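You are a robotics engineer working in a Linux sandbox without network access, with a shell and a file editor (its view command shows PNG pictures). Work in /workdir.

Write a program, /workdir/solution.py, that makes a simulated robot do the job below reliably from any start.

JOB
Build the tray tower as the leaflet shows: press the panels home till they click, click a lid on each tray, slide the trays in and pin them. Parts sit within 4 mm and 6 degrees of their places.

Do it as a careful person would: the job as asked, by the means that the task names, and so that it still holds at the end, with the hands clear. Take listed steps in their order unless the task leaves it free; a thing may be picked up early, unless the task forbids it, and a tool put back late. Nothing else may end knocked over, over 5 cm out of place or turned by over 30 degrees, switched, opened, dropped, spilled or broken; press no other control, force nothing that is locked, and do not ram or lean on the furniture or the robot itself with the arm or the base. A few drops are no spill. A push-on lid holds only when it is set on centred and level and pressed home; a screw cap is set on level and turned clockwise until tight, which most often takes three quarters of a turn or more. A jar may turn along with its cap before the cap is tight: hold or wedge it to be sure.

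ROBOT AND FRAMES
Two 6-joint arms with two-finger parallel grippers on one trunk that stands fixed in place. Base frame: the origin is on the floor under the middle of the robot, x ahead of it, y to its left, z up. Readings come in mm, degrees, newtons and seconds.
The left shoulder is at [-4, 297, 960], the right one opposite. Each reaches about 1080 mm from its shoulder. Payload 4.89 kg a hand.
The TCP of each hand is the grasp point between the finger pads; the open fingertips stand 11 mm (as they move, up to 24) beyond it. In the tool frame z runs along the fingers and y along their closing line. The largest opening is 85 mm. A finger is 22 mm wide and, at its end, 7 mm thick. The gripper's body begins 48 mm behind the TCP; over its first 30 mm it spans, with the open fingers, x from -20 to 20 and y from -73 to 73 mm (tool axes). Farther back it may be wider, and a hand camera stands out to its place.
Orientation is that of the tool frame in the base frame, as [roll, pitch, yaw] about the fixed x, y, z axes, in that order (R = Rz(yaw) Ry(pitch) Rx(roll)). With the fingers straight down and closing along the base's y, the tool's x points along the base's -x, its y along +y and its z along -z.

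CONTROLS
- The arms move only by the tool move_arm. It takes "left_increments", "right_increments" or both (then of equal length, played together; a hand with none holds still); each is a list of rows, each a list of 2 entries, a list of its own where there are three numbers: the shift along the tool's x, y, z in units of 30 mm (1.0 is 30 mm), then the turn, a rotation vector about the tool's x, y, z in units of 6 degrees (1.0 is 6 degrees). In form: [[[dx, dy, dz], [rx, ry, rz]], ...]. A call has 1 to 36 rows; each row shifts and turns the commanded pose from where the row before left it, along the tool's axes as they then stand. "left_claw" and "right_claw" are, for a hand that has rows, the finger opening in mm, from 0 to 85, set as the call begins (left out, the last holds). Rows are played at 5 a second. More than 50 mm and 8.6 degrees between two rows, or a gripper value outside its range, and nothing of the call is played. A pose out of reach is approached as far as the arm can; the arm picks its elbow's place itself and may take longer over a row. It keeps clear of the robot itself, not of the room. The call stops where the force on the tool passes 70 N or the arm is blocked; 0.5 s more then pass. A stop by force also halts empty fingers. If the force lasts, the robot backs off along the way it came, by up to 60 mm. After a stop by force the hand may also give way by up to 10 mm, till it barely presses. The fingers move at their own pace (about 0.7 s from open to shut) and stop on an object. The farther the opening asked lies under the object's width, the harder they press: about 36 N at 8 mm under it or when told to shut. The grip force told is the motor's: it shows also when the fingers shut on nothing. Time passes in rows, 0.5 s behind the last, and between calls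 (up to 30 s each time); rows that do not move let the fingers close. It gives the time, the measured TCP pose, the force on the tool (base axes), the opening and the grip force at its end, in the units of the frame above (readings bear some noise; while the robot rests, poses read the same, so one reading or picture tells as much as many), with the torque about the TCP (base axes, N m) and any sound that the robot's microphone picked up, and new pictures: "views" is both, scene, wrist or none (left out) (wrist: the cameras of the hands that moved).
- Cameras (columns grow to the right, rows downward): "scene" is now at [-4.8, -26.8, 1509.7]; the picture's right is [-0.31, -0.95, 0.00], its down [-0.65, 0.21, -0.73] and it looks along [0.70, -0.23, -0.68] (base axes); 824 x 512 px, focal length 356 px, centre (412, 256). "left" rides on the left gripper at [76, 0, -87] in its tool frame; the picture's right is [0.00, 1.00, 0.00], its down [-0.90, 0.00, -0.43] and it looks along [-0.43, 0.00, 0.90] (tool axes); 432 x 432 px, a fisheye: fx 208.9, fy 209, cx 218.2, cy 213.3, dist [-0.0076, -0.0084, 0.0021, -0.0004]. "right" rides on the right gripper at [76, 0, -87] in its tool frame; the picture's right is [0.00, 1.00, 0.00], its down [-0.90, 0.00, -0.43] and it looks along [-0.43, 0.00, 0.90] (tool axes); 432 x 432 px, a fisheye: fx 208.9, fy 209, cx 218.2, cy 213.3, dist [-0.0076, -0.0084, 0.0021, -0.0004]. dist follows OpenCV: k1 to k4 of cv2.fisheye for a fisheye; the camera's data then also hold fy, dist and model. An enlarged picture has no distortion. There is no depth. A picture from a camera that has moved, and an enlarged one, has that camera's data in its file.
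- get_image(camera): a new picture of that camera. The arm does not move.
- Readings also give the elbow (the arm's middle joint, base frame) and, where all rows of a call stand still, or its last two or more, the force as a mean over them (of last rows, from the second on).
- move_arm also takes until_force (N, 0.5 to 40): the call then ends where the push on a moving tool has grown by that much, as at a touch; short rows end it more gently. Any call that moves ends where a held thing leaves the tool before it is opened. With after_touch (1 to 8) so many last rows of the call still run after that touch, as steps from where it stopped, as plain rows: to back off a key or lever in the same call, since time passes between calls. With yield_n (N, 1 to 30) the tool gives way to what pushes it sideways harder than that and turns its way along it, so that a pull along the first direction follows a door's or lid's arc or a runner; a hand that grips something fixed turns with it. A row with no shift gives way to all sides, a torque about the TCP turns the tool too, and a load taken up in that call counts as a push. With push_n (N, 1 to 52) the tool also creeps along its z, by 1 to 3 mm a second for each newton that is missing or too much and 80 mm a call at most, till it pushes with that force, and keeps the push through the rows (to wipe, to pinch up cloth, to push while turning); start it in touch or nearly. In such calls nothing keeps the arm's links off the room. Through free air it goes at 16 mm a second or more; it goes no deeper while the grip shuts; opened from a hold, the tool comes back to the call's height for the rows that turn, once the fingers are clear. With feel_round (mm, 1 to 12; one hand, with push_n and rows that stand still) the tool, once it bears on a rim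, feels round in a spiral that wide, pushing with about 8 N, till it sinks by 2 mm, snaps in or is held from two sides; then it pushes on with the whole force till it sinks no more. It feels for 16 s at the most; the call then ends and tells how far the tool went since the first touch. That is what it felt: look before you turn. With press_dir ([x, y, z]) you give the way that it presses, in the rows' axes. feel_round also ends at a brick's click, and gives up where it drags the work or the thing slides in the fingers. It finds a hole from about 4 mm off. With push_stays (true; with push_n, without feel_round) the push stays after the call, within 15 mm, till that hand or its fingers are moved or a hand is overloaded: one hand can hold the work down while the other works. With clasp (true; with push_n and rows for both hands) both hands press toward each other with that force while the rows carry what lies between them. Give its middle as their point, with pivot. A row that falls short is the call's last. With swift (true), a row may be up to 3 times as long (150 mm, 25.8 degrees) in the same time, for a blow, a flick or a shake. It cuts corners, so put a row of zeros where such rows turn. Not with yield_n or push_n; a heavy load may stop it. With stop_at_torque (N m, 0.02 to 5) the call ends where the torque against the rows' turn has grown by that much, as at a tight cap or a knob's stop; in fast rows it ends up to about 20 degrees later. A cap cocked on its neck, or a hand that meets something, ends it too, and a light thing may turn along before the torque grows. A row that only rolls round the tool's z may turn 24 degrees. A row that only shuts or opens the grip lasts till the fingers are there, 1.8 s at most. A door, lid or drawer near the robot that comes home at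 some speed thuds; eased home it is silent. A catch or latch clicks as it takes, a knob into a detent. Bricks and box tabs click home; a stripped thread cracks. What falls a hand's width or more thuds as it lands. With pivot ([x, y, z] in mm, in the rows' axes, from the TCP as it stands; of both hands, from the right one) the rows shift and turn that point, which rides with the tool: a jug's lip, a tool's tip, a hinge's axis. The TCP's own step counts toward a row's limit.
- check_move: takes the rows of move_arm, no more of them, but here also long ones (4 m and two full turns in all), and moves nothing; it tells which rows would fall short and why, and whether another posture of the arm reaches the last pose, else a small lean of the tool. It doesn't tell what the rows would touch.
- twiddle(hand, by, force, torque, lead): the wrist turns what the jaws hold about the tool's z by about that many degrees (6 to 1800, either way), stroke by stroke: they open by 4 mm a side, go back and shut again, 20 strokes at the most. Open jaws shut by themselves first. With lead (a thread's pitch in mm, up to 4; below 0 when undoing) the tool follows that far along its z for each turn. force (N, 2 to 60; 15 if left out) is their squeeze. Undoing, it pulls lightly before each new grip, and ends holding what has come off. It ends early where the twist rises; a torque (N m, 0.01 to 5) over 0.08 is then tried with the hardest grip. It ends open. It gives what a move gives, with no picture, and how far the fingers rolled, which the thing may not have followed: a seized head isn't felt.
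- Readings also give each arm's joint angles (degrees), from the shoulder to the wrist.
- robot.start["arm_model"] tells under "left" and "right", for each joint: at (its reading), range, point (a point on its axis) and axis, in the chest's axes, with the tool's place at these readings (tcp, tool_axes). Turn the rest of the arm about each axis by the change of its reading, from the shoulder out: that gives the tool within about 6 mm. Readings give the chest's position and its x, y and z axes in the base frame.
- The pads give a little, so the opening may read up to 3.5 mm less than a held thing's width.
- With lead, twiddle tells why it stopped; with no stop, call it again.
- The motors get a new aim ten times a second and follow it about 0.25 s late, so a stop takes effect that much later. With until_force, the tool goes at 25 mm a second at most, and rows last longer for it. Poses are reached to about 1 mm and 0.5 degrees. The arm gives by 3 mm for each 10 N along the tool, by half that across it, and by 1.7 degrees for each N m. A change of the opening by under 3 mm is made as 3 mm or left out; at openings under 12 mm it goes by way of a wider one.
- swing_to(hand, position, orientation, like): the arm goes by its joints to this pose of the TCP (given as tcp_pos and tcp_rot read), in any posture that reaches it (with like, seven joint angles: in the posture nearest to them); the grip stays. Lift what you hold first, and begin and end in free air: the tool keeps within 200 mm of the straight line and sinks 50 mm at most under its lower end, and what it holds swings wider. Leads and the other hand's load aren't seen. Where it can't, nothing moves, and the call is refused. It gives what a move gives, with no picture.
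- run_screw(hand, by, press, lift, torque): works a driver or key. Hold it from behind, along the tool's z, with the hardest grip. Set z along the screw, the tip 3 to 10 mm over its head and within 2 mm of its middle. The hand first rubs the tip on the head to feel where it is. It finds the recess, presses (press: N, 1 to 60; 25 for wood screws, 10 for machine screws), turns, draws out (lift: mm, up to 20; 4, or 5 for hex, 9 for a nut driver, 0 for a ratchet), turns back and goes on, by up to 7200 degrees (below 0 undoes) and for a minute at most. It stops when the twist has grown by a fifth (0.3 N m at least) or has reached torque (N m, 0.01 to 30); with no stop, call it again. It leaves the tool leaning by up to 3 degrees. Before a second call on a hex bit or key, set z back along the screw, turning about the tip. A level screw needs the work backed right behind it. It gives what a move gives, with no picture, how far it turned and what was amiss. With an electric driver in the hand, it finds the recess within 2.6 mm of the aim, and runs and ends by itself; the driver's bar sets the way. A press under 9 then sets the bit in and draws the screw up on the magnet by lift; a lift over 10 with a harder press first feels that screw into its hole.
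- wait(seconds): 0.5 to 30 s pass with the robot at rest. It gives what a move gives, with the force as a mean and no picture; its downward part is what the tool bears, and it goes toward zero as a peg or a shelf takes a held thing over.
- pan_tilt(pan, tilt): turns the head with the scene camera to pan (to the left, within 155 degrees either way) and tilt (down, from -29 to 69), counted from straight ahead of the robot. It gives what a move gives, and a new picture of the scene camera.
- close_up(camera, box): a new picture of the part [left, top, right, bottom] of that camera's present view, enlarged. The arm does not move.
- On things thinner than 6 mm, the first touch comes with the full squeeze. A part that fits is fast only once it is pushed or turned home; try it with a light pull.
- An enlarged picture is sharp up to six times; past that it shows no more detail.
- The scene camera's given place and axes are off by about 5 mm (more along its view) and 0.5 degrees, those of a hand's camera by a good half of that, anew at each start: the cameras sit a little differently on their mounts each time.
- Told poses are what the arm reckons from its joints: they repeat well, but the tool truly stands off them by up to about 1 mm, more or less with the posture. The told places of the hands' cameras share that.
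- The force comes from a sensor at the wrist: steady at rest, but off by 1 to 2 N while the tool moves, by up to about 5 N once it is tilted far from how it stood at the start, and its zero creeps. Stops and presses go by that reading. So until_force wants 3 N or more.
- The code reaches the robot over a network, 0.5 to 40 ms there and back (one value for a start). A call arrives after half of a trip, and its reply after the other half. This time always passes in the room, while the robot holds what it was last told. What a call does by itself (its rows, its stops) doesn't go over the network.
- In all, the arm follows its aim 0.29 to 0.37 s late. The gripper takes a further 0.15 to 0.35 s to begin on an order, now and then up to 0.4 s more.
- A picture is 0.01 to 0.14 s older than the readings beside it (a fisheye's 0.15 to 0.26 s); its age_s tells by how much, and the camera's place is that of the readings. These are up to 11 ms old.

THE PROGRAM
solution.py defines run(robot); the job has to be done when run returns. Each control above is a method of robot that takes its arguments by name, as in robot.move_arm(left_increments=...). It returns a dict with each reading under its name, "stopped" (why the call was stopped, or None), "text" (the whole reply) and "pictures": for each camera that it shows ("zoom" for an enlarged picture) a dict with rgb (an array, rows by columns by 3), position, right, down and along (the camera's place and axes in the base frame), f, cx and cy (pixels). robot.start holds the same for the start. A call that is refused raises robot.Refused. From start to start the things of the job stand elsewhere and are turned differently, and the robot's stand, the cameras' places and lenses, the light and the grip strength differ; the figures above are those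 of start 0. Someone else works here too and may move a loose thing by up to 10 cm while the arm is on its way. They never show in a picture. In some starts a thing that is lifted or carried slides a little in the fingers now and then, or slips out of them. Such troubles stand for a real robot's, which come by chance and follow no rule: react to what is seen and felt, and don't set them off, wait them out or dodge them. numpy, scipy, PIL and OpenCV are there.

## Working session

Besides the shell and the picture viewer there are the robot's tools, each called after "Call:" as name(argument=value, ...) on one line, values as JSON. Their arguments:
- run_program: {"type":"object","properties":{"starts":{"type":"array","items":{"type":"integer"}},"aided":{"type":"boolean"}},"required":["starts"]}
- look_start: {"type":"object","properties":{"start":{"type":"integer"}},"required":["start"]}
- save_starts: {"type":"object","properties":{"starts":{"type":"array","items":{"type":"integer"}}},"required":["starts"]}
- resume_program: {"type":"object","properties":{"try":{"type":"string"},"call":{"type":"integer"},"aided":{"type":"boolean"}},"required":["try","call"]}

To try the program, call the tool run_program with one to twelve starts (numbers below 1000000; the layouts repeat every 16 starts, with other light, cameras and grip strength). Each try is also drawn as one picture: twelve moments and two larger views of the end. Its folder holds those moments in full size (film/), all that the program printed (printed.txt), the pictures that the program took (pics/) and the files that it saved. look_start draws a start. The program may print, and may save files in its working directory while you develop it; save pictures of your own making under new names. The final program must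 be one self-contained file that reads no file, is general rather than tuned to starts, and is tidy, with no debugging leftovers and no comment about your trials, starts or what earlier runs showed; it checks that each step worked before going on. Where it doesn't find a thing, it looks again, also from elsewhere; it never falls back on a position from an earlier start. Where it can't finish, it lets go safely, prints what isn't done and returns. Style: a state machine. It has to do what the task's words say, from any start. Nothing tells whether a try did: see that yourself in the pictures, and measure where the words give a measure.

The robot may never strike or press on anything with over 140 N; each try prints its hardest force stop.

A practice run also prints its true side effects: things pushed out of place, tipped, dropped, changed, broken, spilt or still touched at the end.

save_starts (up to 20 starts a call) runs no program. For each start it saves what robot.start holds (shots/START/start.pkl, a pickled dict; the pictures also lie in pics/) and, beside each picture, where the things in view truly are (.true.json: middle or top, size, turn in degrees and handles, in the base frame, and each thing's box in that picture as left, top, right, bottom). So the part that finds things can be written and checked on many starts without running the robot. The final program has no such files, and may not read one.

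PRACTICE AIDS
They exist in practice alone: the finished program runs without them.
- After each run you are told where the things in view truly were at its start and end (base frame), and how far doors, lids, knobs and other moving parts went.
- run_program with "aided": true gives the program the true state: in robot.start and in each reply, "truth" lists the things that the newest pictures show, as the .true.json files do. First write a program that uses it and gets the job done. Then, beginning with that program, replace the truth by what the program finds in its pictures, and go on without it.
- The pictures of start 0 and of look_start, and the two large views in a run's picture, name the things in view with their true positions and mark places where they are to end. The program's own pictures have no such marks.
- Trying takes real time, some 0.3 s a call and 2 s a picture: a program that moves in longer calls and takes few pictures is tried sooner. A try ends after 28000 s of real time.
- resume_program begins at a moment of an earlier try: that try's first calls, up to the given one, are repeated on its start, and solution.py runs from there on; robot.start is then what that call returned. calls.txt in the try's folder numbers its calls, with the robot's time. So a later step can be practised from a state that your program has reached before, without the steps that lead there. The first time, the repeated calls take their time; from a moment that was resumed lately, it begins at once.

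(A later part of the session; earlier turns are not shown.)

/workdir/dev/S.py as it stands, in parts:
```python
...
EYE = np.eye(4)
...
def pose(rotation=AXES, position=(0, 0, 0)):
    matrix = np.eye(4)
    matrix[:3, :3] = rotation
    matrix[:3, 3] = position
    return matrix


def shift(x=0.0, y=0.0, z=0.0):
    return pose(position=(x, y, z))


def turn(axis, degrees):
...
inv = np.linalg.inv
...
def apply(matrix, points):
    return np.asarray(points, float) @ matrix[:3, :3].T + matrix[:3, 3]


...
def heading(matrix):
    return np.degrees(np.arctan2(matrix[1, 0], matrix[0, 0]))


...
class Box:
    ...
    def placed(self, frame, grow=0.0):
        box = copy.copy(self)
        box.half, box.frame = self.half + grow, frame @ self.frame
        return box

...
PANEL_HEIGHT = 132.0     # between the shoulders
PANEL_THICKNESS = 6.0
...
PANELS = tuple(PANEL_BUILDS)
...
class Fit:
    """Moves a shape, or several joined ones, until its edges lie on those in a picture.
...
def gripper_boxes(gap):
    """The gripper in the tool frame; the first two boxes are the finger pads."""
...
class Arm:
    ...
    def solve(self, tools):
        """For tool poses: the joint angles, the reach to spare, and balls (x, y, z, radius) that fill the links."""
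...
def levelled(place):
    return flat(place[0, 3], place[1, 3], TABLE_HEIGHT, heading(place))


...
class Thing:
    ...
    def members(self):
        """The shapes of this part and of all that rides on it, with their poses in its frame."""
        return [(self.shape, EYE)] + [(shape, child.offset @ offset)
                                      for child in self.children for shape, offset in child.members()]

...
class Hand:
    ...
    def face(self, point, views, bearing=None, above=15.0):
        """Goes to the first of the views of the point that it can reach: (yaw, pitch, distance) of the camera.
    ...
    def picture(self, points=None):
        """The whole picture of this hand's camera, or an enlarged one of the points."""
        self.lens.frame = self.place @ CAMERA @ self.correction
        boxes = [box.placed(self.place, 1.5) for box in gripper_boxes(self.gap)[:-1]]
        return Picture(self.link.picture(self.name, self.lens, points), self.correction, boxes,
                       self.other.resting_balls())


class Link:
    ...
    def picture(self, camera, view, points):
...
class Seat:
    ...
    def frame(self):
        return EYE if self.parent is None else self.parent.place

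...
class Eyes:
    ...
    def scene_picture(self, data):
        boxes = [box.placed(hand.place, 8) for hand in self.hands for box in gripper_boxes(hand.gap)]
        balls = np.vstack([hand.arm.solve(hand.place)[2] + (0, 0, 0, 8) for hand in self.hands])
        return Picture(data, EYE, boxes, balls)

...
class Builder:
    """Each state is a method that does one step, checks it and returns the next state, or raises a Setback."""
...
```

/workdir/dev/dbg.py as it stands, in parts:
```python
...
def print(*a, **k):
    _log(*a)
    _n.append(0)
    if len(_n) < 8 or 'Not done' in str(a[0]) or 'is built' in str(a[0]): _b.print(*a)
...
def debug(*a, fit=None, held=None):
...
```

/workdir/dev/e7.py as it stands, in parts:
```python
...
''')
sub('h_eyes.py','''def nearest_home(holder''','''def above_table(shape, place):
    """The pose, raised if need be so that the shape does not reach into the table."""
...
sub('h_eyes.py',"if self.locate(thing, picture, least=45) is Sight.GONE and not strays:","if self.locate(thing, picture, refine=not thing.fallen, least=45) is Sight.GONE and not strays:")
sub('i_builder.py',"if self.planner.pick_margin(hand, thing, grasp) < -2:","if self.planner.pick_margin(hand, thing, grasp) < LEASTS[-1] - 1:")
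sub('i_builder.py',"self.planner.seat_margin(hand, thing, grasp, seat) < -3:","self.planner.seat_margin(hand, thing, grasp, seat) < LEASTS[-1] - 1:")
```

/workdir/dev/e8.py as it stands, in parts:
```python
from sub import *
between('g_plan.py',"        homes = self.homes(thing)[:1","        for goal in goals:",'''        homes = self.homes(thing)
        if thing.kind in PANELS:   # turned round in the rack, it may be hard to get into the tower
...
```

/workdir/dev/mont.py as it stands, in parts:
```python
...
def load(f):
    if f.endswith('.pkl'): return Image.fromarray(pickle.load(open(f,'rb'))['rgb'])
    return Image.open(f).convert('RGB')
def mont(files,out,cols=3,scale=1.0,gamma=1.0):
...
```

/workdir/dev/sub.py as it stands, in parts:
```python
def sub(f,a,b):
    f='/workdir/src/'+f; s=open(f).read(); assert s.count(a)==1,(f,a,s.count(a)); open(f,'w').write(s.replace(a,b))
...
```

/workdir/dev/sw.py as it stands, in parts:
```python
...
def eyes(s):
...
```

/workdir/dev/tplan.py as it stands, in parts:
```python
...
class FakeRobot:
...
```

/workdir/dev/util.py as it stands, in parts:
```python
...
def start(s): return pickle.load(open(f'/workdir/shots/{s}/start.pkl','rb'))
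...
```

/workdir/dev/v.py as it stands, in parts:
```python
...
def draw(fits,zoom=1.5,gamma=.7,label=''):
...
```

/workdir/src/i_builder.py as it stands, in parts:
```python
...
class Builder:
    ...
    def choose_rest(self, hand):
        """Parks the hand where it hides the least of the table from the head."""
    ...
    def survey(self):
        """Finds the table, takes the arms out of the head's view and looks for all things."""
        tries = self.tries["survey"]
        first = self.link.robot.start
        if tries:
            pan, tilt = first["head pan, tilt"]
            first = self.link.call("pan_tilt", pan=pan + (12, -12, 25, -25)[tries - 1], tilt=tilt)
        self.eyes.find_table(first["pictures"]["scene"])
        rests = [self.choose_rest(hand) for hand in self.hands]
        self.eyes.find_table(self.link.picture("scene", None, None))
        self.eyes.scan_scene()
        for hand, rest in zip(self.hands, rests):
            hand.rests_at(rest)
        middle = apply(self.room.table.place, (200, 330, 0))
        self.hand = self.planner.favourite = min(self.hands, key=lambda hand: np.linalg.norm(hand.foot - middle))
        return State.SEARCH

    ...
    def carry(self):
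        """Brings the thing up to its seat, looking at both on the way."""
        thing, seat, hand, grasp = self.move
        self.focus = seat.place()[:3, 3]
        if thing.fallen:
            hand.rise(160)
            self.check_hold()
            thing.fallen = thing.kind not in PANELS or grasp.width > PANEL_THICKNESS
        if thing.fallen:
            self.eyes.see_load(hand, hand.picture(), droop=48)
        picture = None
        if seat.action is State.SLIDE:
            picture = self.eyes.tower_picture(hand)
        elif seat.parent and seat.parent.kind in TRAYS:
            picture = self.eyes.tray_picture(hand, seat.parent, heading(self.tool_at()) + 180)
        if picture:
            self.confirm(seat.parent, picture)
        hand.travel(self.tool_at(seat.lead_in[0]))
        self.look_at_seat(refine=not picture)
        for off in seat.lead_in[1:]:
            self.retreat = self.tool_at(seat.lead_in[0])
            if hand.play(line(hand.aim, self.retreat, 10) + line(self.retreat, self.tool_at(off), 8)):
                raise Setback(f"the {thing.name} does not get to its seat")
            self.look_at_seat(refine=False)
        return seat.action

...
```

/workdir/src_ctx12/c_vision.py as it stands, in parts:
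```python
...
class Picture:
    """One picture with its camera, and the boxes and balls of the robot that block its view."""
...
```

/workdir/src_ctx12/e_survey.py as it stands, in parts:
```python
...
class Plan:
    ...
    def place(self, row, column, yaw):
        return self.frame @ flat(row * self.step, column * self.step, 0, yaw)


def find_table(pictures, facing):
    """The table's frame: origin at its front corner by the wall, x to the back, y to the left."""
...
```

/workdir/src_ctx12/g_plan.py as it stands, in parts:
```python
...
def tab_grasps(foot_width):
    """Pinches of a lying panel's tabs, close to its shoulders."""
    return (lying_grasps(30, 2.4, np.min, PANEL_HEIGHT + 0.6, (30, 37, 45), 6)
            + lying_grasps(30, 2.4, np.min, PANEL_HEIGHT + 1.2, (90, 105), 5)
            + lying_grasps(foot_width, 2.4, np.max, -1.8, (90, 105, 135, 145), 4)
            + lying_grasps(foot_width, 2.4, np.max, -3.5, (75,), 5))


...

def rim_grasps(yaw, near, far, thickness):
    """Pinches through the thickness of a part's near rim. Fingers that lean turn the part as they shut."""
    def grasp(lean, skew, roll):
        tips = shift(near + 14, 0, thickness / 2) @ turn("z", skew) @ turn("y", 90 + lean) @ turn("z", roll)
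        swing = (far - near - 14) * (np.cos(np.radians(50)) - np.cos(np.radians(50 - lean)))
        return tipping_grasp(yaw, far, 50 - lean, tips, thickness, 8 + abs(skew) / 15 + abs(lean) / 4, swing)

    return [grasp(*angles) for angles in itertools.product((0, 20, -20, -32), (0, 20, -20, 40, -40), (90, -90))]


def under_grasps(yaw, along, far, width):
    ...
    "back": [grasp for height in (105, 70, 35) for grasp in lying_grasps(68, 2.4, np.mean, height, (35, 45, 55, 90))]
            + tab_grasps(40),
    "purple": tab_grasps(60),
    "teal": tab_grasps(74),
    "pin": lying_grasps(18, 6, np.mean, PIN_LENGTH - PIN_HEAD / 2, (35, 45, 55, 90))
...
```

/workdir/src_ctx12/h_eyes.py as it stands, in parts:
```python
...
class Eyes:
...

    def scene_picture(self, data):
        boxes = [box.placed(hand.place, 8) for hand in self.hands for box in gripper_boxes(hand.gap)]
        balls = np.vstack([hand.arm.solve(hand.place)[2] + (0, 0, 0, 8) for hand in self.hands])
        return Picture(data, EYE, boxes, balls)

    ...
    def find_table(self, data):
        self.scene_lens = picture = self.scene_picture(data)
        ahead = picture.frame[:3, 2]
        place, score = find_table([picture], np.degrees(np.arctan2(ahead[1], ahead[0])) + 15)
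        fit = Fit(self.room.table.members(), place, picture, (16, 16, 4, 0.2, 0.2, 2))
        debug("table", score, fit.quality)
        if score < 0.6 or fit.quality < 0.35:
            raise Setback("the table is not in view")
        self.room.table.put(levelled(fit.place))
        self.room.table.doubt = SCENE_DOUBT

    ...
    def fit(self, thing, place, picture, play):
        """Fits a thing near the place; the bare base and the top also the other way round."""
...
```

```bash
cd /workdir && ls runs/036_start81/p*.pkl | head -2; cat > dev/x7.py <<'E'
from v import *
exec(open('tplan.py').read().split("def statics")[0])
name,stt,hs,fav=pickle.load(open(sorted(glob.glob('/workdir/runs/036_start81/p*.pkl'))[0],'rb'))
T=stt['table']['offset']; print('later',T[:3,3],heading(T))
b=Builder(FakeRobot(start(81))); b.eyes.find_table(start(81)['pictures']['scene']); P=b.room.table.place; print('first',P[:3,3],heading(P))
k,r=pickle.load(open(glob.glob('/workdir/runs/036_start81/b*.pkl')[0],'rb'))
tool=pose(Rotation.from_euler('xyz',r['right_tcp_rot'],degrees=True).as_matrix(),r['right_tcp_pos'])
B=b.hands[1].arm.solve(tool[None])[2][0]
for X in (T,P): print((apply(inv(X),B[:,:3])[:,1]-B[:,3]).round(0))
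pic=b.eyes.scene_lens; ims=[]
for X in (T,P):
    f=Fit(b.room.table.members(), X, pic, (16, 16, 4, 0.2, 0.2, 2)); print(f.quality,f.agreement,f.count,f.place[:3,3],heading(f.place)); ims.append(draw([f],1.2))
mont(ims,'/workdir/m0.png',1)
E
cd dev; python3 x7.py; grep -n "def find_table" -B3 -A62 ../src/e_survey.py; grep -n "def table_shape" -A22 ../src/b_parts.py
```

```text
runs/036_start81/p008.pkl
runs/036_start81/p013.pkl
later [773.8    0.62 740.01] 44.97334818886081
first [879.24 -24.14 740.  ] 51.010598602207295
[274. 276. 277. 278. 279. 281. 282. 283. 177. 231. 286. 179. 159. 140. 120. 100.  80.  60.  41.  21.   1.  -5.  29.  62.  96. 129. 136. 120. 104.  88.  89.  89.  89.
  89.  89.]
[448. 450. 452. 453. 455. 456. 458. 459. 358. 410. 461. 362. 337. 313. 289. 265. 241. 216. 192. 168. 144. 142. 174. 205. 237. 269. 277. 258. 238. 219. 220. 220. 220.
 220. 220.]
0.7131147540983607 0.8173076923076923 208 [780.45  -6.93 745.89] 45.24552677772901
0.46774193548387094 0.3872549019607843 204 [873.48 -33.28 738.96] 51.162525156526776
43-        return self.frame @ flat(row * self.step, column * self.step, 0, yaw)
44-
45-
46:def find_table(pictures, facing):
47-    """The table's frame: origin at its front corner by the wall, x to the back, y to the left."""
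48-    step = 5.0
49-    depth, width = (int(size / step) for size in TABLE_SIZE)
50-    plans = [Plan(picture, flat(0, 0, TABLE_HEIGHT, facing), (-400, 1900), (-1150, 1150), step) for picture in pictures]
51-    middle = (plans[0].seen.shape[1] / 2, plans[0].seen.shape[0] / 2)
52-
53-    def attempt(yaw):
54-        warp = cv2.getRotationMatrix2D(middle, -yaw, 1)
55-        sides = []
56-        for axis, length in ((0, width), (1, depth)):
57-            clear = 0
58-            for plan in plans:
59-                logs = cv2.warpAffine(plan.logs, warp, plan.seen.shape[::-1])
60-                seen = cv2.warpAffine(plan.seen.astype(np.float32), warp, plan.seen.shape[::-1]) > 0.99
61-                change = np.roll(logs, -1, axis) - np.roll(logs, 1, axis)
62-                change = np.clip(change, -0.25, 0.25) * (np.roll(seen, -1, axis) & np.roll(seen, 1, axis))[..., None]
63-                mean = cv2.blur(change, (length, 1) if axis == 0 else (1, length), anchor=(0, 0),
64-                                borderType=cv2.BORDER_CONSTANT)
65-                clear = clear + np.stack([mean.mean(axis=-1), 2 * (mean[..., 2] - mean[..., 0])])
66-            sides.append(np.sqrt(np.abs(clear)) * np.sign(clear))
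67-        across, along = sides
68-        score = (across[0, :-depth, :-width] + np.abs(across[0, depth:, :-width]) / 2
69-                 - along[0, :-depth, :-width] + along[1, :-depth, width:])
70-        row, column = np.unravel_index(np.argmax(score), score.shape)
71-        x, y = cv2.invertAffineTransform(warp) @ (column, row, 1)
72-        return score[row, column], yaw, plans[0].place(y, x, yaw)
73-
74-    _, rough, _ = max((attempt(yaw) for yaw in np.arange(-44, 45, 2.0)), key=lambda found: found[0])
75-    score, _, frame = max((attempt(rough + yaw) for yaw in np.arange(-1, 1.1, 0.5)), key=lambda found: found[0])
76-    return frame, score
77-
78-
79-class Finder:
80-    """Looks all over the table in one picture: first for a part's colours, then for its edges."""
81-
82-    def __init__(self, picture, table, blockers, step=4.0, size=TABLE_SIZE):
83-        self.picture, self.table, self.blockers, self.step, self.size = picture, table, blockers, step, size
84-        self.plans = {}
85-        plan = self.plan(0)
86-        front = slice(0, len(plan.seen) * 3 // 5)
87-        bare = plan.logs[front][plan.seen[front]]
88-        self.ground = np.median(bare, axis=0) if len(bare) else np.zeros(3)
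89-
90-    def plan(self, height):
91-        if height not in self.plans:
92-            self.plans[height] = Plan(self.picture, self.table @ shift(z=height), (0, self.size[0]),
93-                                      (0, self.size[1]), self.step, self.blockers)
94-        return self.plans[height]
95-
96-    def likeness(self, colour, height):
97-        """How much each spot at a height looks like the colour, and whether it is in view."""
98-        plan = self.plan(height)
99-        red, green, blue = np.moveaxis(plan.logs - self.ground, -1, 0)
100-        reddish, bluish, bright, hue_play, bright_play = COLOURS[colour]
101-        off = (((red - green - reddish) ** 2 + (blue - green - bluish) ** 2) / hue_play ** 2
102-               + ((red + green + blue) / 3 - bright) ** 2 / bright_play ** 2)
103-        return np.dstack([plan.seen / (1 + off ** 3), plan.seen]).astype(np.float32)
104-
105-    def signs(self, colour):
106-        """From -1 to 1: how much each spot speaks for the colour. The pin's colours show against what is round them."""
107-        plan, likeness = self.plan(0), self.likeness(colour, 0)[..., 0]
108-        if colour in ("steel", "black"):
212:def table_shape():
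213-    """Origin on its top, at the front corner by the wall; x runs to the back, y to the left."""
214-    shape = Shape()
215-    depth, width = TABLE_SIZE
216-    shape.solid(Box((0, depth), (0, width), (-25, -1)))
217-    shape.edge((0, 0, 0), (depth, 0, 0), UP, (0, -0.01, -1), "brown", spacing=8)
218-    shape.edge((0, width, 0), (depth, width, 0), UP, (0, 0.01, -1), "brown", spacing=8)
219-    shape.edge((0, 0, 0), (0, width, 0), UP, (-0.01, 0, -1), "white", spacing=8)
220-    return shape.done()
221-
222-
223-TRAYS = ("green", "yellow", "red", "blue")   # from the bottom up, as in the leaflet
224-PANEL_BUILDS = {"back": (34, "grey", [(-20, 20)], 0), "purple": (45, "purple", [(-30, 30)], -1),
225-                "teal": (45, "teal", [(-37, -13), (13, 37)], 1)}
226-PANELS = tuple(PANEL_BUILDS)
227-SHAPES = {
228-    "base": base_shape(), "top": top_shape(), "lid": lid_shape(), "rack": rack_shape(),
229-    "block": pin_block_shape(), "pin": pin_shape(), "leaflet": leaflet_shape(), "table": table_shape(),
230-    **{kind: panel_shape(*build) for kind, build in PANEL_BUILDS.items()},
231-    **{colour: tray_shape(colour) for colour in TRAYS},
232-}
233-FALLEN_SHAPES = SHAPES | {kind: panel_shape(*build, fallen=True) for kind, build in PANEL_BUILDS.items()}
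234-NEARLY_SYMMETRIC = {"top": shift(y=9) @ turn("z", 180), "base": turn("z", 180)}
```

View /workdir/m0.png

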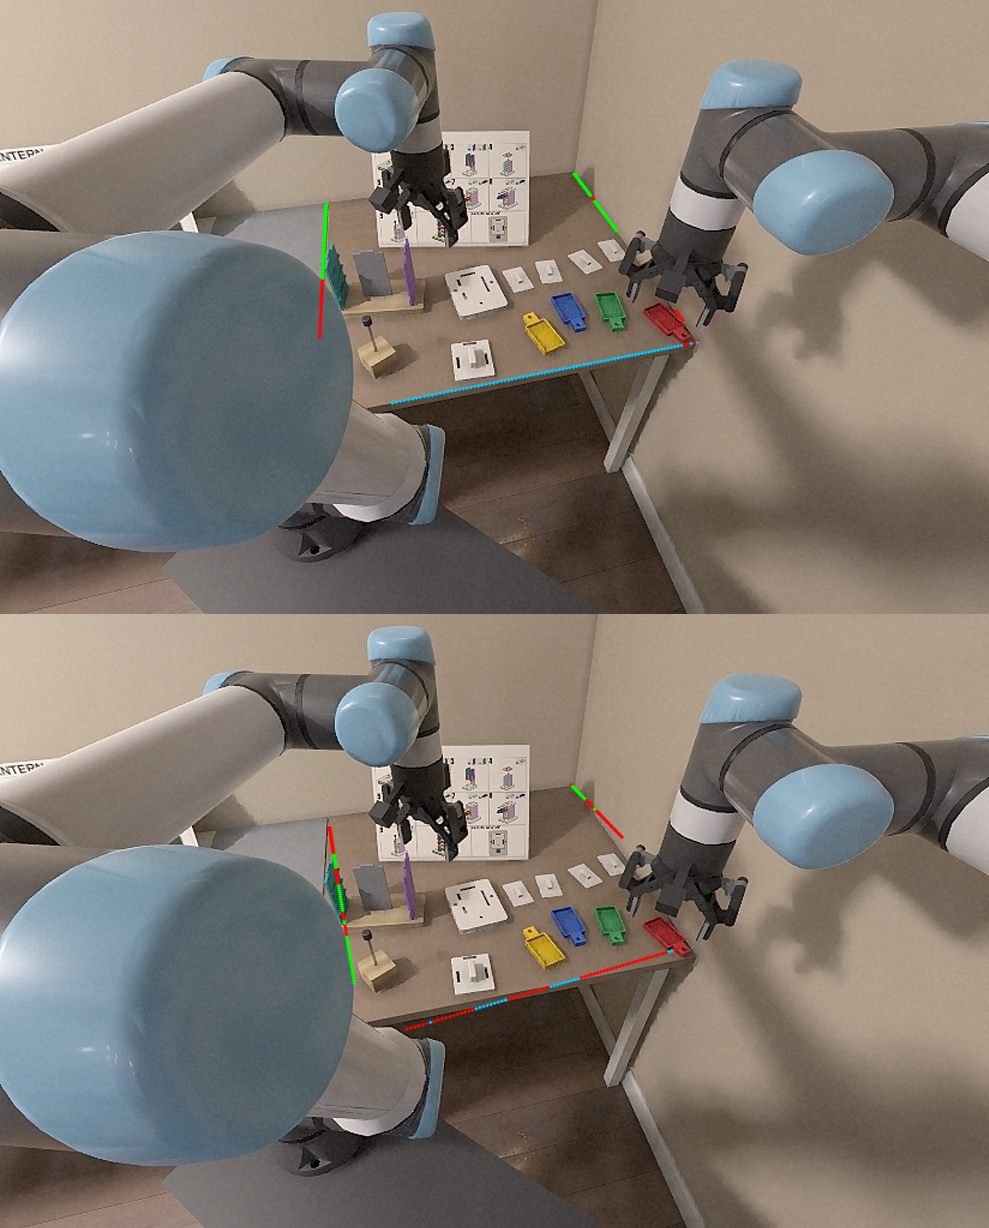

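Call:
save_starts(starts=[97,113,129,145,161,177,193,209,225,241,95,111,127,143,159,175,191,207,223,239])

```text
shots/97: start.pkl, pics/000_scene.true.json, pics/000_right.true.json, pics/000_left.true.json
shots/113: start.pkl, pics/000_scene.true.json, pics/000_right.true.json, pics/000_left.true.json
shots/129: start.pkl, pics/000_scene.true.json, pics/000_right.true.json, pics/000_left.true.json
shots/145: start.pkl, pics/000_scene.true.json, pics/000_right.true.json, pics/000_left.true.json
shots/161: start.pkl, pics/000_scene.true.json, pics/000_right.true.json, pics/000_left.true.json
shots/177: start.pkl, pics/000_scene.true.json, pics/000_right.true.json, pics/000_left.true.json
shots/193: start.pkl, pics/000_scene.true.json, pics/000_right.true.json, pics/000_left.true.json
shots/209: start.pkl, pics/000_scene.true.json, pics/000_right.true.json, pics/000_left.true.json
shots/225: start.pkl, pics/000_scene.true.json, pics/000_right.true.json, pics/000_left.true.json
shots/241: start.pkl, pics/000_scene.true.json, pics/000_right.true.json, pics/000_left.true.json
shots/95: start.pkl, pics/000_scene.true.json, pics/000_right.true.json, pics/000_left.true.json
shots/111: start.pkl, pics/000_scene.true.json, pics/000_right.true.json, pics/000_left.true.json
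shots/127: start.pkl, pics/000_scene.true.json, pics/000_right.true.json, pics/000_left.true.json
shots/143: start.pkl, pics/000_scene.true.json, pics/000_right.true.json, pics/000_left.true.json
shots/159: start.pkl, pics/000_scene.true.json, pics/000_right.true.json, pics/000_left.true.json
shots/175: start.pkl, pics/000_scene.true.json, pics/000_right.true.json, pics/000_left.true.json
shots/191: start.pkl, pics/000_scene.true.json, pics/000_right.true.json, pics/000_left.true.json
shots/207: start.pkl, pics/000_scene.true.json, pics/000_right.true.json, pics/000_left.true.json
shots/223: start.pkl, pics/000_scene.true.json, pics/000_right.true.json, pics/000_left.true.json
shots/239: start.pkl, pics/000_scene.true.json, pics/000_right.true.json, pics/000_left.true.json
```

Call:
save_starts(starts=[96,98,99,100,101,102,103,104,105,106,107,108,109,110,112,114,115,116,117,118])

```text
shots/96: start.pkl, pics/000_scene.true.json, pics/000_right.true.json, pics/000_left.true.json
shots/98: start.pkl, pics/000_scene.true.json, pics/000_right.true.json, pics/000_left.true.json
shots/99: start.pkl, pics/000_scene.true.json, pics/000_right.true.json, pics/000_left.true.json
shots/100: start.pkl, pics/000_scene.true.json, pics/000_right.true.json, pics/000_left.true.json
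shots/101: start.pkl, pics/000_scene.true.json, pics/000_right.true.json, pics/000_left.true.json
shots/102: start.pkl, pics/000_scene.true.json, pics/000_right.true.json, pics/000_left.true.json
shots/103: start.pkl, pics/000_scene.true.json, pics/000_right.true.json, pics/000_left.true.json
shots/104: start.pkl, pics/000_scene.true.json, pics/000_right.true.json, pics/000_left.true.json
shots/105: start.pkl, pics/000_scene.true.json, pics/000_right.true.json, pics/000_left.true.json
shots/106: start.pkl, pics/000_scene.true.json, pics/000_right.true.json, pics/000_left.true.json
shots/107: start.pkl, pics/000_scene.true.json, pics/000_right.true.json, pics/000_left.true.json
shots/108: start.pkl, pics/000_scene.true.json, pics/000_right.true.json, pics/000_left.true.json
shots/109: start.pkl, pics/000_scene.true.json, pics/000_right.true.json, pics/000_left.true.json
shots/110: start.pkl, pics/000_scene.true.json, pics/000_right.true.json, pics/000_left.true.json
shots/112: start.pkl, pics/000_scene.true.json, pics/000_right.true.json, pics/000_left.true.json
shots/114: start.pkl, pics/000_scene.true.json, pics/000_right.true.json, pics/000_left.true.json
shots/115: start.pkl, pics/000_scene.true.json, pics/000_right.true.json, pics/000_left.true.json
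shots/116: start.pkl, pics/000_scene.true.json, pics/000_right.true.json, pics/000_left.true.json
shots/117: start.pkl, pics/000_scene.true.json, pics/000_right.true.json, pics/000_left.true.json
shots/118: start.pkl, pics/000_scene.true.json, pics/000_right.true.json, pics/000_left.true.json
```

Call:
save_starts(starts=[119,120,121,122,123,124,125,126,128,130,131,132,133,134,135,136,137,138,139,140])

```text
shots/119: start.pkl, pics/000_scene.true.json, pics/000_right.true.json, pics/000_left.true.json
shots/120: start.pkl, pics/000_scene.true.json, pics/000_right.true.json, pics/000_left.true.json
shots/121: start.pkl, pics/000_scene.true.json, pics/000_right.true.json, pics/000_left.true.json
shots/122: start.pkl, pics/000_scene.true.json, pics/000_right.true.json, pics/000_left.true.json
shots/123: start.pkl, pics/000_scene.true.json, pics/000_right.true.json, pics/000_left.true.json
shots/124: start.pkl, pics/000_scene.true.json, pics/000_right.true.json, pics/000_left.true.json
shots/125: start.pkl, pics/000_scene.true.json, pics/000_right.true.json, pics/000_left.true.json
shots/126: start.pkl, pics/000_scene.true.json, pics/000_right.true.json, pics/000_left.true.json
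shots/128: start.pkl, pics/000_scene.true.json, pics/000_right.true.json, pics/000_left.true.json
shots/130: start.pkl, pics/000_scene.true.json, pics/000_right.true.json, pics/000_left.true.json
shots/131: start.pkl, pics/000_scene.true.json, pics/000_right.true.json, pics/000_left.true.json
shots/132: start.pkl, pics/000_scene.true.json, pics/000_right.true.json, pics/000_left.true.json
shots/133: start.pkl, pics/000_scene.true.json, pics/000_right.true.json, pics/000_left.true.json
shots/134: start.pkl, pics/000_scene.true.json, pics/000_right.true.json, pics/000_left.true.json
shots/135: start.pkl, pics/000_scene.true.json, pics/000_right.true.json, pics/000_left.true.json
shots/136: start.pkl, pics/000_scene.true.json, pics/000_right.true.json, pics/000_left.true.json
shots/137: start.pkl, pics/000_scene.true.json, pics/000_right.true.json, pics/000_left.true.json
shots/138: start.pkl, pics/000_scene.true.json, pics/000_right.true.json, pics/000_left.true.json
shots/139: start.pkl, pics/000_scene.true.json, pics/000_right.true.json, pics/000_left.true.json
shots/140: start.pkl, pics/000_scene.true.json, pics/000_right.true.json, pics/000_left.true.json
```

```bash
cd /workdir && cat > dev/ttab.py <<'E'
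from v import *
exec(open('tplan.py').read().split("def statics")[0])
import os
G=[float(a) for a in sys.argv[1:]]
for s in sorted(map(int,os.listdir('/workdir/shots')),key=lambda s:(s%16,s)):
    T=pickle.load(open(f'stat{s%16}.pkl','rb'))[0]; st=start(s); b=Builder(FakeRobot(st)); out=[]
    for g in G:
        pic=b.eyes.scene_picture(st['pictures']['scene']); pic.balls=pic.balls+(0,0,0,g); ahead=pic.frame[:3,2]
        place,score=find_table([pic],np.degrees(np.arctan2(ahead[1],ahead[0]))+15)
        f=Fit(b.room.table.members(),place,pic,(16,16,4,.2,.2,2)); P=levelled(f.place)
        d=apply(inv(P)@T,[(-450,0,0),(0,0,0),(400,0,0)])[:,1]
        out.append(f"{'BAD' if abs(d).max()>22 else '   '} wall {d[np.abs(d).argmax()]:4.0f} sc {score:.2f} q {f.quality:.2f} a {f.agreement:.2f} n {f.count:3d}")
    print(f'{s:3d}',s%16,' | '.join(out),flush=True)
E
cd dev; python3 ttab.py 0 22; grep -n "def hidden" -A22 ../src/c_vision.py; grep -n "quality\b\|def match\|self.match\|agreement =" ../src/c_vision.py
```

```text
  0 0     wall   13 sc 1.31 q 0.93 a 0.96 n 230 |     wall   13 sc 1.32 q 0.93 a 0.96 n 230
 96 0     wall   -9 sc 1.21 q 0.94 a 0.97 n 201 |     wall   -9 sc 1.17 q 0.93 a 0.97 n 193
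112 0     wall   -8 sc 1.31 q 0.98 a 0.99 n 215 |     wall   -8 sc 1.31 q 0.98 a 0.99 n 215
128 0     wall   -7 sc 1.27 q 0.97 a 0.99 n 219 |     wall   -7 sc 1.25 q 0.97 a 0.99 n 219
  1 1     wall  -15 sc 1.00 q 0.88 a 0.88 n 194 |     wall  -16 sc 0.93 q 0.96 a 0.95 n 175
 81 1 BAD wall  150 sc 1.03 q 0.47 a 0.39 n 210 |     wall   19 sc 1.00 q 0.90 a 0.93 n 158
 97 1     wall    4 sc 0.99 q 0.93 a 0.92 n 183 |     wall    6 sc 0.96 q 0.99 a 0.98 n 169
113 1     wall    4 sc 0.87 q 0.92 a 0.94 n 142 |     wall    5 sc 0.83 q 0.97 a 0.98 n 128
129 1     wall   20 sc 1.01 q 0.78 a 0.86 n 173 |     wall   20 sc 0.84 q 0.96 a 0.97 n 146
145 1 BAD wall  242 sc 0.94 q 0.30 a 0.51 n 196 |     wall    2 sc 0.84 q 1.00 a 1.00 n 125
161 1     wall   -9 sc 0.99 q 0.93 a 0.92 n 188 |     wall   -9 sc 0.97 q 0.93 a 0.92 n 171
177 1     wall    6 sc 0.98 q 0.86 a 0.87 n 185 |     wall    6 sc 0.94 q 0.95 a 0.95 n 166
193 1     wall    3 sc 0.89 q 0.79 a 0.87 n 180 |     wall    3 sc 0.85 q 0.86 a 0.91 n 166
209 1 BAD wall  -26 sc 0.93 q 0.78 a 0.79 n 202 | BAD wall  -26 sc 0.85 q 0.86 a 0.86 n 181
225 1     wall  -10 sc 1.21 q 0.88 a 0.92 n 235 |     wall  -11 sc 1.15 q 0.96 a 0.97 n 177
241 1     wall   21 sc 0.84 q 0.90 a 0.93 n 158 |     wall   22 sc 0.80 q 0.90 a 0.92 n 144
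  2 2     wall   10 sc 1.41 q 1.00 a 1.00 n 217 |     wall   10 sc 1.40 q 1.00 a 1.00 n 217
 98 2     wall    1 sc 1.55 q 1.00 a 1.00 n 266 |     wall    1 sc 1.55 q 1.00 a 1.00 n 266
114 2     wall    5 sc 1.26 q 0.76 a 0.87 n 208 |     wall    5 sc 1.26 q 0.81 a 0.90 n 202
130 2     wall   -8 sc 1.55 q 1.00 a 1.00 n 224 |     wall   -8 sc 1.55 q 1.00 a 1.00 n 224
  3 3     wall   -9 sc 1.33 q 0.99 a 0.99 n 216 |     wall   -9 sc 1.21 q 0.98 a 0.99 n 173
 99 3     wall    4 sc 1.22 q 0.96 a 0.98 n 211 |     wall    4 sc 1.16 q 1.00 a 1.00 n 176
115 3     wall   -1 sc 1.26 q 0.95 a 0.98 n 188 |     wall   -1 sc 1.25 q 0.95 a 0.98 n 188
131 3     wall  -11 sc 1.30 q 0.94 a 0.97 n 204 |     wall  -11 sc 1.30 q 0.94 a 0.97 n 204
  4 4     wall    6 sc 1.48 q 0.99 a 0.99 n 229 |     wall    6 sc 1.48 q 0.99 a 0.99 n 229
100 4     wall    4 sc 1.02 q 0.97 a 0.98 n 220 |     wall    4 sc 1.01 q 0.98 a 0.99 n 214
116 4     wall  -10 sc 1.09 q 1.00 a 1.00 n 231 |     wall  -10 sc 1.08 q 1.00 a 1.00 n 229
132 4     wall    2 sc 1.51 q 1.00 a 1.00 n 235 |     wall    2 sc 1.51 q 1.00 a 1.00 n 235
  5 5     wall  -12 sc 1.31 q 0.95 a 0.98 n 213 |     wall  -12 sc 1.31 q 0.95 a 0.98 n 213
101 5     wall    9 sc 1.28 q 0.93 a 0.97 n 201 |     wall    9 sc 1.27 q 0.93 a 0.97 n 201
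117 5     wall    1 sc 1.65 q 0.96 a 0.98 n 271 |     wall    1 sc 1.63 q 0.97 a 0.98 n 259
133 5     wall    5 sc 1.29 q 0.95 a 0.98 n 211 |     wall    5 sc 1.29 q 0.95 a 0.98 n 211
  6 6     wall   -8 sc 1.35 q 0.97 a 0.98 n 245 |     wall   -8 sc 1.34 q 0.99 a 0.99 n 240
102 6     wall   -9 sc 1.60 q 1.00 a 1.00 n 261 |     wall   -9 sc 1.57 q 1.00 a 1.00 n 249
118 6     wall    9 sc 1.21 q 1.00 a 1.00 n 226 |     wall    9 sc 1.16 q 1.00 a 1.00 n 209
134 6     wall    5 sc 1.34 q 0.94 a 0.97 n 224 |     wall    5 sc 1.33 q 0.96 a 0.98 n 220
  7 7     wall   -6 sc 1.32 q 1.00 a 1.00 n 231 |     wall   -6 sc 1.32 q 1.00 a 1.00 n 231
103 7     wall  -10 sc 1.13 q 0.99 a 0.98 n 220 |     wall  -10 sc 1.13 q 0.99 a 0.98 n 220
119 7     wall    6 sc 1.36 q 0.97 a 0.98 n 208 |     wall    6 sc 1.37 q 0.97 a 0.98 n 208
135 7     wall   18 sc 1.35 q 0.98 a 0.96 n 230 |     wall   18 sc 1.35 q 0.98 a 0.96 n 230
  8 8     wall    4 sc 1.38 q 0.96 a 0.98 n 234 |     wall    4 sc 1.38 q 0.96 a 0.98 n 234
104 8     wall    4 sc 1.18 q 1.00 a 1.00 n 239 |     wall    4 sc 1.15 q 1.00 a 1.00 n 228
120 8     wall    5 sc 1.28 q 1.00 a 1.00 n 230 |     wall    4 sc 1.23 q 1.00 a 1.00 n 212
136 8     wall   12 sc 1.31 q 1.00 a 1.00 n 217 |     wall   16 sc 1.29 q 0.74 a 0.86 n 203
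  9 9     wall  -10 sc 1.14 q 0.92 a 0.96 n 226 |     wall  -10 sc 1.14 q 0.92 a 0.96 n 226
105 9     wall    8 sc 1.19 q 0.94 a 0.97 n 228 |     wall    8 sc 1.19 q 0.94 a 0.97 n 228
121 9     wall   -2 sc 1.39 q 0.91 a 0.94 n 252 |     wall   -2 sc 1.38 q 0.91 a 0.94 n 252
137 9     wall  -13 sc 1.18 q 0.86 a 0.93 n 218 |     wall  -13 sc 1.14 q 0.86 a 0.93 n 214
 10 10     wall   12 sc 1.52 q 0.99 a 1.00 n 239 |     wall   12 sc 1.52 q 0.99 a 1.00 n 239
106 10     wall    3 sc 1.19 q 0.96 a 0.97 n 229 |     wall    3 sc 1.19 q 0.96 a 0.97 n 229
122 10     wall  -13 sc 1.45 q 0.96 a 0.90 n 234 |     wall  -13 sc 1.45 q 0.96 a 0.90 n 234
138 10     wall   -2 sc 1.40 q 0.95 a 0.97 n 224 |     wall   -2 sc 1.39 q 0.95 a 0.97 n 224
 11 11     wall    1 sc 1.48 q 0.98 a 0.99 n 234 |     wall    1 sc 1.46 q 0.98 a 0.99 n 231
107 11     wall   -5 sc 1.35 q 1.00 a 1.00 n 243 |     wall   -5 sc 1.34 q 1.00 a 1.00 n 232
123 11     wall    5 sc 1.50 q 0.95 a 0.97 n 239 |     wall    5 sc 1.47 q 0.95 a 0.97 n 230
139 11     wall   -3 sc 1.27 q 1.00 a 1.00 n 226 |     wall   -3 sc 1.25 q 1.00 a 1.00 n 223
 12 12     wall  -15 sc 1.34 q 0.99 a 1.00 n 257 |     wall  -15 sc 1.34 q 0.99 a 1.00 n 245
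108 12     wall    7 sc 1.35 q 0.99 a 0.99 n 252 |     wall    7 sc 1.34 q 0.99 a 0.99 n 252
124 12     wall  -10 sc 1.40 q 0.98 a 0.99 n 232 |     wall  -10 sc 1.39 q 0.98 a 0.99 n 230
140 12     wall   -6 sc 1.32 q 0.98 a 0.99 n 212 |     wall   -6 sc 1.31 q 0.98 a 0.99 n 212
 13 13     wall    4 sc 1.51 q 1.00 a 1.00 n 237 |     wall    3 sc 1.45 q 1.00 a 1.00 n 205
109 13     wall   -9 sc 1.48 q 1.00 a 1.00 n 253 |     wall   -9 sc 1.43 q 1.00 a 1.00 n 230
125 13     wall    4 sc 1.53 q 1.00 a 1.00 n 235 |     wall    4 sc 1.53 q 1.00 a 1.00 n 235
 14 14     wall   -2 sc 1.37 q 1.00 a 1.00 n 223 |     wall   -2 sc 1.34 q 1.00 a 1.00 n 219
110 14     wall    5 sc 1.40 q 1.00 a 1.00 n 222 |     wall    5 sc 1.40 q 1.00 a 1.00 n 222
126 14     wall   -7 sc 1.45 q 0.96 a 0.97 n 261 |     wall   -7 sc 1.43 q 0.96 a 0.98 n 255
 15 15     wall  -14 sc 1.37 q 0.93 a 0.96 n 213 |     wall  -15 sc 1.00 q 1.00 a 1.00 n 173
 95 15     wall   -2 sc 0.82 q 1.00 a 0.98 n 130 |     wall   -3 sc 0.82 q 1.00 a 1.00 n 120
111 15     wall   -0 sc 1.10 q 0.97 a 0.95 n 163 |     wall   -0 sc 0.91 q 0.96 a 0.98 n 126
127 15     wall   -8 sc 0.91 q 0.97 a 0.99 n 135 |     wall   -8 sc 0.89 q 0.97 a 0.98 n 129
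143 15     wall   -5 sc 0.86 q 1.00 a 1.00 n 116 |     wall   -5 sc 0.81 q 1.00 a 1.00 n  99
159 15 BAD wall  174 sc 0.91 q 0.20 a 0.33 n 171 |     wall   10 sc 0.79 q 1.00 a 0.99 n 120
175 15     wall   -4 sc 1.19 q 0.88 a 0.92 n 213 |     wall    5 sc 0.89 q 0.95 a 0.97 n 163
191 15     wall   12 sc 1.12 q 0.77 a 0.86 n 167 |     wall   10 sc 0.84 q 0.97 a 0.98 n 113
207 15     wall    6 sc 1.08 q 0.58 a 0.76 n 202 |     wall   -2 sc 0.89 q 0.82 a 0.91 n 154
223 15     wall   -9 sc 0.82 q 0.46 a 0.52 n 165 |     wall    3 sc 0.74 q 1.00 a 1.00 n  89
239 15 BAD wall  241 sc 0.99 q 0.23 a 0.52 n 190 |     wall   -8 sc 0.94 q 0.99 a 0.99 n 143
39:    def hidden(self, points, boxes=()):
40-        covered = Boxes(itertools.chain(self.boxes, boxes)).crossed(points, self.eye)
41-        ways = unit(points - self.eye)
42-        for ball in self.balls:
43-            to_ball = ball[:3] - self.eye
44-            along = ways @ to_ball
45-            covered |= (along > 0) & (to_ball @ to_ball - along ** 2 < ball[3] ** 2)
46-        return covered
47-
48-    def sample(self, pixels):
49-        pixels = np.clip(pixels, -10, 5000).astype(np.float32)
50-        return cv2.remap(self.rgb, pixels[..., 0], pixels[..., 1], cv2.INTER_LINEAR, borderMode=cv2.BORDER_REPLICATE)
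51-
52-    def scale(self, point):
53-        """Pixels per mm at a point."""
54-        across = unit(np.cross(point - self.eye, self.frame[:3, 1]))
55-        return np.linalg.norm(self.project(point + across) - self.project(point))
56-
57-
58-class Trace:
59-    """How strong an edge the picture shows across each visible edge point of a placed shape.
60-
61-    joined are the boxes of the shapes that move with it; blockers are all others.
129:    may be off; the whole play is searched first. quality is the share of the silhouette that is then found,
141:        self.quality, self.agreement, self.telling, self.count, self.silhouette = 0.0, 0.0, 0.0, 0, 0
149:    def match(self):
150:        return (self.quality + self.agreement) / 2
198:        self.quality = good[silhouette].sum() / max(self.silhouette, 1)
199:        self.agreement = good.mean()
```

```bash
cd /workdir && grep -h "^   table" runs/0[12]*/log.txt runs/03*/log.txt | awk '{print $3}' | sort -n | head -8 | tr '\n' ' '; python3 - <<'E'
import sys; sys.path.insert(0,'dev')
from sub import *
sub('h_eyes.py','''    def scene_picture(self, data):
        boxes = [box.placed(hand.place, 8) for hand in self.hands for box in gripper_boxes(hand.gap)]
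        balls = np.vstack([hand.arm.solve(hand.place)[2] + (0, 0, 0, 8) for hand in self.hands])
''','''    def scene_picture(self, data, grow=8.0):
        """A picture of the head's camera, in which the arms, grown by so many mm, hide what is behind them."""
        boxes = [box.placed(hand.place, 8) for hand in self.hands for box in gripper_boxes(hand.gap)]
        balls = np.vstack([hand.arm.solve(hand.place)[2] + (0, 0, 0, grow) for hand in self.hands])
''')
sub('h_eyes.py','''        self.scene_lens = picture = self.scene_picture(data)
''','''        """Finds the table and with it the wall. No outline of an arm may pass for one of its edges."""
        self.scene_lens = picture = self.scene_picture(data, grow=30)
''')
sub('h_eyes.py','''        debug("table", score, fit.quality)
        if score < 0.6 or fit.quality < 0.35:''','''        debug("table", score, fit.match)
        if score < 0.5 or fit.match < 0.65:''')
sub('i_builder.py','''        rests = [self.choose_rest(hand) for hand in self.hands]
        self.eyes.find_table(self.link.picture("scene", None, None))
''','''        rests = []
        for hand in self.hands:   # the left one first: it is the farther from the wall
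            rests.append(self.choose_rest(hand))
            self.eyes.find_table(self.link.picture("scene", None, None))
''')
sub('g_plan.py','def rim_grasps(yaw, near, far, thickness):','def rim_grasps(yaw, near, far, thickness, leans=(0, 20, -20, -32)):')
sub('g_plan.py','''itertools.product((0, 20, -20, -32), (0, 20, -20, 40, -40), (90, -90))]

''','''itertools.product(leans, (0, 20, -20, 40, -40), (90, -90))]


def edge_grasps(half_width):
    """Rim pinches of a panel that stands on a long edge, to lay it down on either face."""
    faces = [shift(z=PANEL_THICKNESS / 2) @ turn("y", face) @ shift(z=-PANEL_HEIGHT / 2) for face in (90, -90)]
    return [grasp._replace(tool=inv(lying) @ grasp.tool, tipped=inv(lying) @ grasp.tipped @ lying)
            for lying, yaw in itertools.product(faces, (90, -90))
            for grasp in rim_grasps(yaw, -half_width, half_width, PANEL_THICKNESS, (0, 20, -20))]

''')
sub('g_plan.py','''            + tab_grasps(40),
    "purple": tab_grasps(60),
    "teal": tab_grasps(74),''','''            + tab_grasps(40) + edge_grasps(34),
    "purple": tab_grasps(60) + edge_grasps(45),
    "teal": tab_grasps(74) + edge_grasps(45),''')
sub('i_builder.py','thing.fallen = thing.kind not in PANELS or grasp.width > PANEL_THICKNESS','thing.fallen = thing.kind not in PANELS or grasp.width > PANEL_THICKNESS or grasp.askew')
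E
./build.sh dev/dbg.py && python3 -c "import solution"; sed -n 36,62p runs/035_start81/calls.txt | tr '\n' ';'
```

```text
0.20 0.44 0.45 0.46 0.47 0.80 0.87 0.88 36 88.0 s move_arm;37 93.7 s move_arm;38 93.7 s get_image;39 95.5 s move_arm;40 95.5 s get_image;41 99.6 s move_arm;42 99.7 s get_image;43 106.6 s move_arm;44 106.6 s get_image;45 115.1 s move_arm;46 115.1 s close_up;47 119.2 s move_arm;48 119.2 s close_up;49 126.1 s move_arm;50 126.2 s close_up;51 134.3 s move_arm;52 134.3 s get_image;53 136.6 s move_arm;54 139.5 s move_arm;55 139.5 s get_image;56 141.4 s move_arm;57 146.7 s move_arm;58 146.8 s get_image;59 148.6 s move_arm;60 151.5 s move_arm;61 151.6 s get_image;62 153.4 s move_arm;
```

```bash
cd /workdir && for f in runs/0[123]*/log.txt; do grep "^   table" $f | awk -v f=$f '{s=s" "$2"/"$3; if($3<0.75) b=1} END{if(b) print f,s}'; done; sed -n 24,36p runs/035_start81/calls.txt | tr '\n' ';'
```

```text
runs/017_start49/log.txt  0.91/0.20 0.86/0.96 1.04/0.98
runs/018_start17/log.txt  0.92/0.91 1.03/0.46
runs/020_start17/log.txt  0.92/0.91 1.03/0.45
runs/028_start17/log.txt  0.92/0.91 1.04/0.44
runs/036_start81/log.txt  1.03/0.47 0.98/0.91 1.06/0.97
24 67.9 s close_up;25 69.5 s move_arm;26 71.9 s move_arm;27 73.0 s move_arm;28 74.1 s move_arm;29 75.2 s move_arm;30 76.2 s move_arm;31 77.3 s move_arm;32 78.6 s move_arm;33 80.9 s move_arm;34 85.5 s move_arm;35 86.7 s move_arm;36 88.0 s move_arm;
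```

```bash
cd /workdir && ls runs/028_start17/pics | head -12 | tr '\n' ' '; cat dev/rect.py | head -20; cat > dev/x8.py <<'E'
from v import *
exec(open('tplan.py').read().split("def statics")[0])
run='/workdir/runs/028_start17'
name,stt,hs,fav=pickle.load(open(sorted(glob.glob(run+'/p*.pkl'))[0],'rb'))
T=stt['table']['offset']; print('later',T[:3,3],heading(T))
b=Builder(FakeRobot(start(1))); f=sorted(glob.glob(run+'/pics/*_scene.png'))[1]; print(f)
d=json.load(open(f[:-4]+'.json')); d['rgb']=np.array(Image.open(f).convert('RGB')); ims=[]
for g in (8,30):
    balls=np.vstack([h.arm.solve(r[0])[2]+(0,0,0,g) for h,r in zip(b.hands,hs)]); boxes=[x.placed(r[0],8) for r in hs for x in gripper_boxes(85)]
    pic=Picture(d,EYE,boxes,balls); ahead=pic.frame[:3,2]
    place,score=find_table([pic],np.degrees(np.arctan2(ahead[1],ahead[0]))+15)
    f=Fit(b.room.table.members(), place, pic, (16, 16, 4, 0.2, 0.2, 2)); print(score,f.quality,f.agreement,f.count,f.place[:3,3],heading(f.place),place[:3,3],heading(place)); ims.append(draw([f],1.2))
mont(ims,'/workdir/m0.png',1)
E
cd dev; python3 x8.py; sed -n 124,202p ../src/c_vision.py
```

```text
000_left.json 000_left.png 000_right.json 000_right.png 000_scene.json 000_scene.png 004_scene.json 004_scene.png 005_zoom.json 005_zoom.png 008_zoom.json 008_zoom.png import numpy as np, cv2, pickle, sys, json
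sys.path.insert(0,'/workdir/dev')
from xlib import *
from PIL import Image, ImageDraw
def loadp(f):
    if f.endswith('.pkl'): return pickle.load(open(f,'rb'))
    p=json.load(open(f[:-4]+'.json')); p['rgb']=np.array(Image.open(f).convert('RGB'))
    for k in('position','right','down','along'): p[k]=np.array(p[k],float)
    return p
def proj(p,P):
    v=(np.asarray(P)-p['position'])@np.array([p['right'],p['down'],p['along']]).T
    if p.get('model')=='fisheye':
        r=np.hypot(v[...,0],v[...,1]); th=np.arctan2(r,v[...,2]); k=p['dist']
        td=th*(1+k[0]*th**2+k[1]*th**4+k[2]*th**6+k[3]*th**8)
        return np.stack([p['cx']+p['f']*td*v[...,0]/r,p['cy']+p['fy']*td*v[...,1]/r],-1)
    z=np.maximum(v[...,2],1e-3)
    return np.stack([p['cx']+p['f']*v[...,0]/z,p['cy']+p['f']*v[...,1]/z],-1)
def rect(p,T,xr,yr,s,grid=10,gamma=.7,off=0.5):
    xs=np.arange(xr[0],xr[1],1/s);ys=np.arange(yr[1],yr[0],-1/s)
    X,Y=np.meshgrid(xs,ys); P=X[...,None]*T[:3,0]+Y[...,None]*T[:3,1]+T[:3,3]
later [768.95   3.75 740.02] 44.65710412251903
/workdir/runs/028_start17/pics/004_scene.png
1.0352278 0.4358974358974359 0.48760330578512395 242 [788.81  -6.79 739.99] 47.02521670284366 [821.06 -18.2  740.  ] 48.45693320290058
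1.1699466 0.905982905982906 0.9381443298969072 194 [762.74   4.52 744.62] 44.75582890847704 [773.17   4.82 740.  ] 45.45693320290058

class Fit:
    """Moves a shape, or several joined ones, until its edges lie on those in a picture.

    The moves are shifts along and turns about the axes of frame. play gives for each of the six how far it
    may be off; the whole play is searched first. quality is the share of the silhouette that is then found,
    agreement the share of all edges, and telling that of the edges which a shift along x or z would move.
    spread tells how exact each of the six values is.
    """

    def __init__(self, members, place, picture, play, blockers=(), frame=None, more_pictures=()):
        self.members, self.place, self.blockers = members, place, list(blockers)
        self.pictures = [picture, *more_pictures]
        self.play = np.array(play, float)
        self.mount = EYE if frame is None else inv(place) @ frame
        exactness = 0.8 if more_pictures else 0.4   # how true a shape is; views from several sides differ a little
        self.grain = np.clip(exactness * picture.scale(place[:3, 3]), 1, 6)
        self.quality, self.agreement, self.telling, self.count, self.silhouette = 0.0, 0.0, 0.0, 0, 0
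        self.spread = np.full(6, np.inf)
        for share in (1, 0.25):
            if self.search(share * self.play) < 3 * self.grain:
                break
        self.refine()

    @property
    def match(self):
        return (self.quality + self.agreement) / 2

    def traces(self, reach):
        boxes = [[box.placed(self.place @ offset) for box in shape.boxes] for shape, offset in self.members]
        found = [Trace(shape, self.place @ offset, picture, sum(boxes[:i] + boxes[i + 1:], []), self.blockers,
                       reach, self.place @ self.mount)
                 for picture in self.pictures for i, (shape, offset) in enumerate(self.members)]
        return [trace for trace in found if trace.count]

    def move(self, twist):
        self.place = self.place @ self.mount @ from_twist(twist) @ inv(self.mount)

    def search(self, play):
        """Takes the best of a grid of moves. Returns the grid's step in pixels."""
        traces = self.traces(1)
        if not traces:
            return 0.0
        sweep = np.percentile(np.abs(np.vstack([trace.slopes for trace in traces])), 90, axis=0) * play
        wide = np.argsort(-sweep)[:4]
        step = max(1.5, sweep[wide].max() / 10)
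        ticks = [np.linspace(-1, 1, 2 * min(int(sweep[i] / step), 2 if i == wide[3] else 10) + 1) * play[i]
                 if i in wide and sweep[i] > step else [0.0] for i in range(6)]
        twists = np.stack(np.meshgrid(*ticks), axis=-1).reshape(-1, 6)
        traces = self.traces(int(min(120, 1.5 * sweep[wide].max() + 4)))
        votes = sum(trace.count * trace.votes(twists, int(step / 2)) for trace in traces)
        votes *= 1 - 0.03 * np.sum((twists / play) ** 2, axis=1)
        self.move(twists[np.argmax(votes)])
        return step

    def refine(self):
        start = self.place
        for reach in (5, 3, 2, 2):
            traces = self.traces(round(reach * self.grain))
            self.count = sum(trace.count for trace in traces)
            if self.count < 8:
                return
            offsets, clear = np.hstack([trace.offsets() for trace in traces])
            offsets, slopes = offsets / self.grain, np.vstack([trace.slopes for trace in traces]) / self.grain
            moved = to_twist(inv(start @ self.mount) @ self.place @ self.mount)
            twist = np.zeros(6)
            for width in (1.0, 0.5, 0.3, 0.25, 0.25):
                weights = clear / (1 + ((offsets - slopes @ twist) / (width * reach)) ** 2) ** 2
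                normal = slopes.T @ (slopes * weights[:, None]) + np.diag(self.play ** -2)
                twist = np.linalg.solve(normal, slopes.T @ (weights * offsets) - moved / self.play ** 2)
            self.move(twist)
        good = (np.abs(offsets - slopes @ twist) < 1.2) & (clear > 0.5)
        silhouette = np.hstack([trace.silhouette for trace in traces])
        self.silhouette = int(silhouette.sum())
        self.quality = good[silhouette].sum() / max(self.silhouette, 1)
        self.agreement = good.mean()
        weights = slopes[:, 0] ** 2 + slopes[:, 2] ** 2
        self.telling = good @ weights / weights.sum()
        self.spread = np.sqrt(np.diag(np.linalg.inv(normal)))
```

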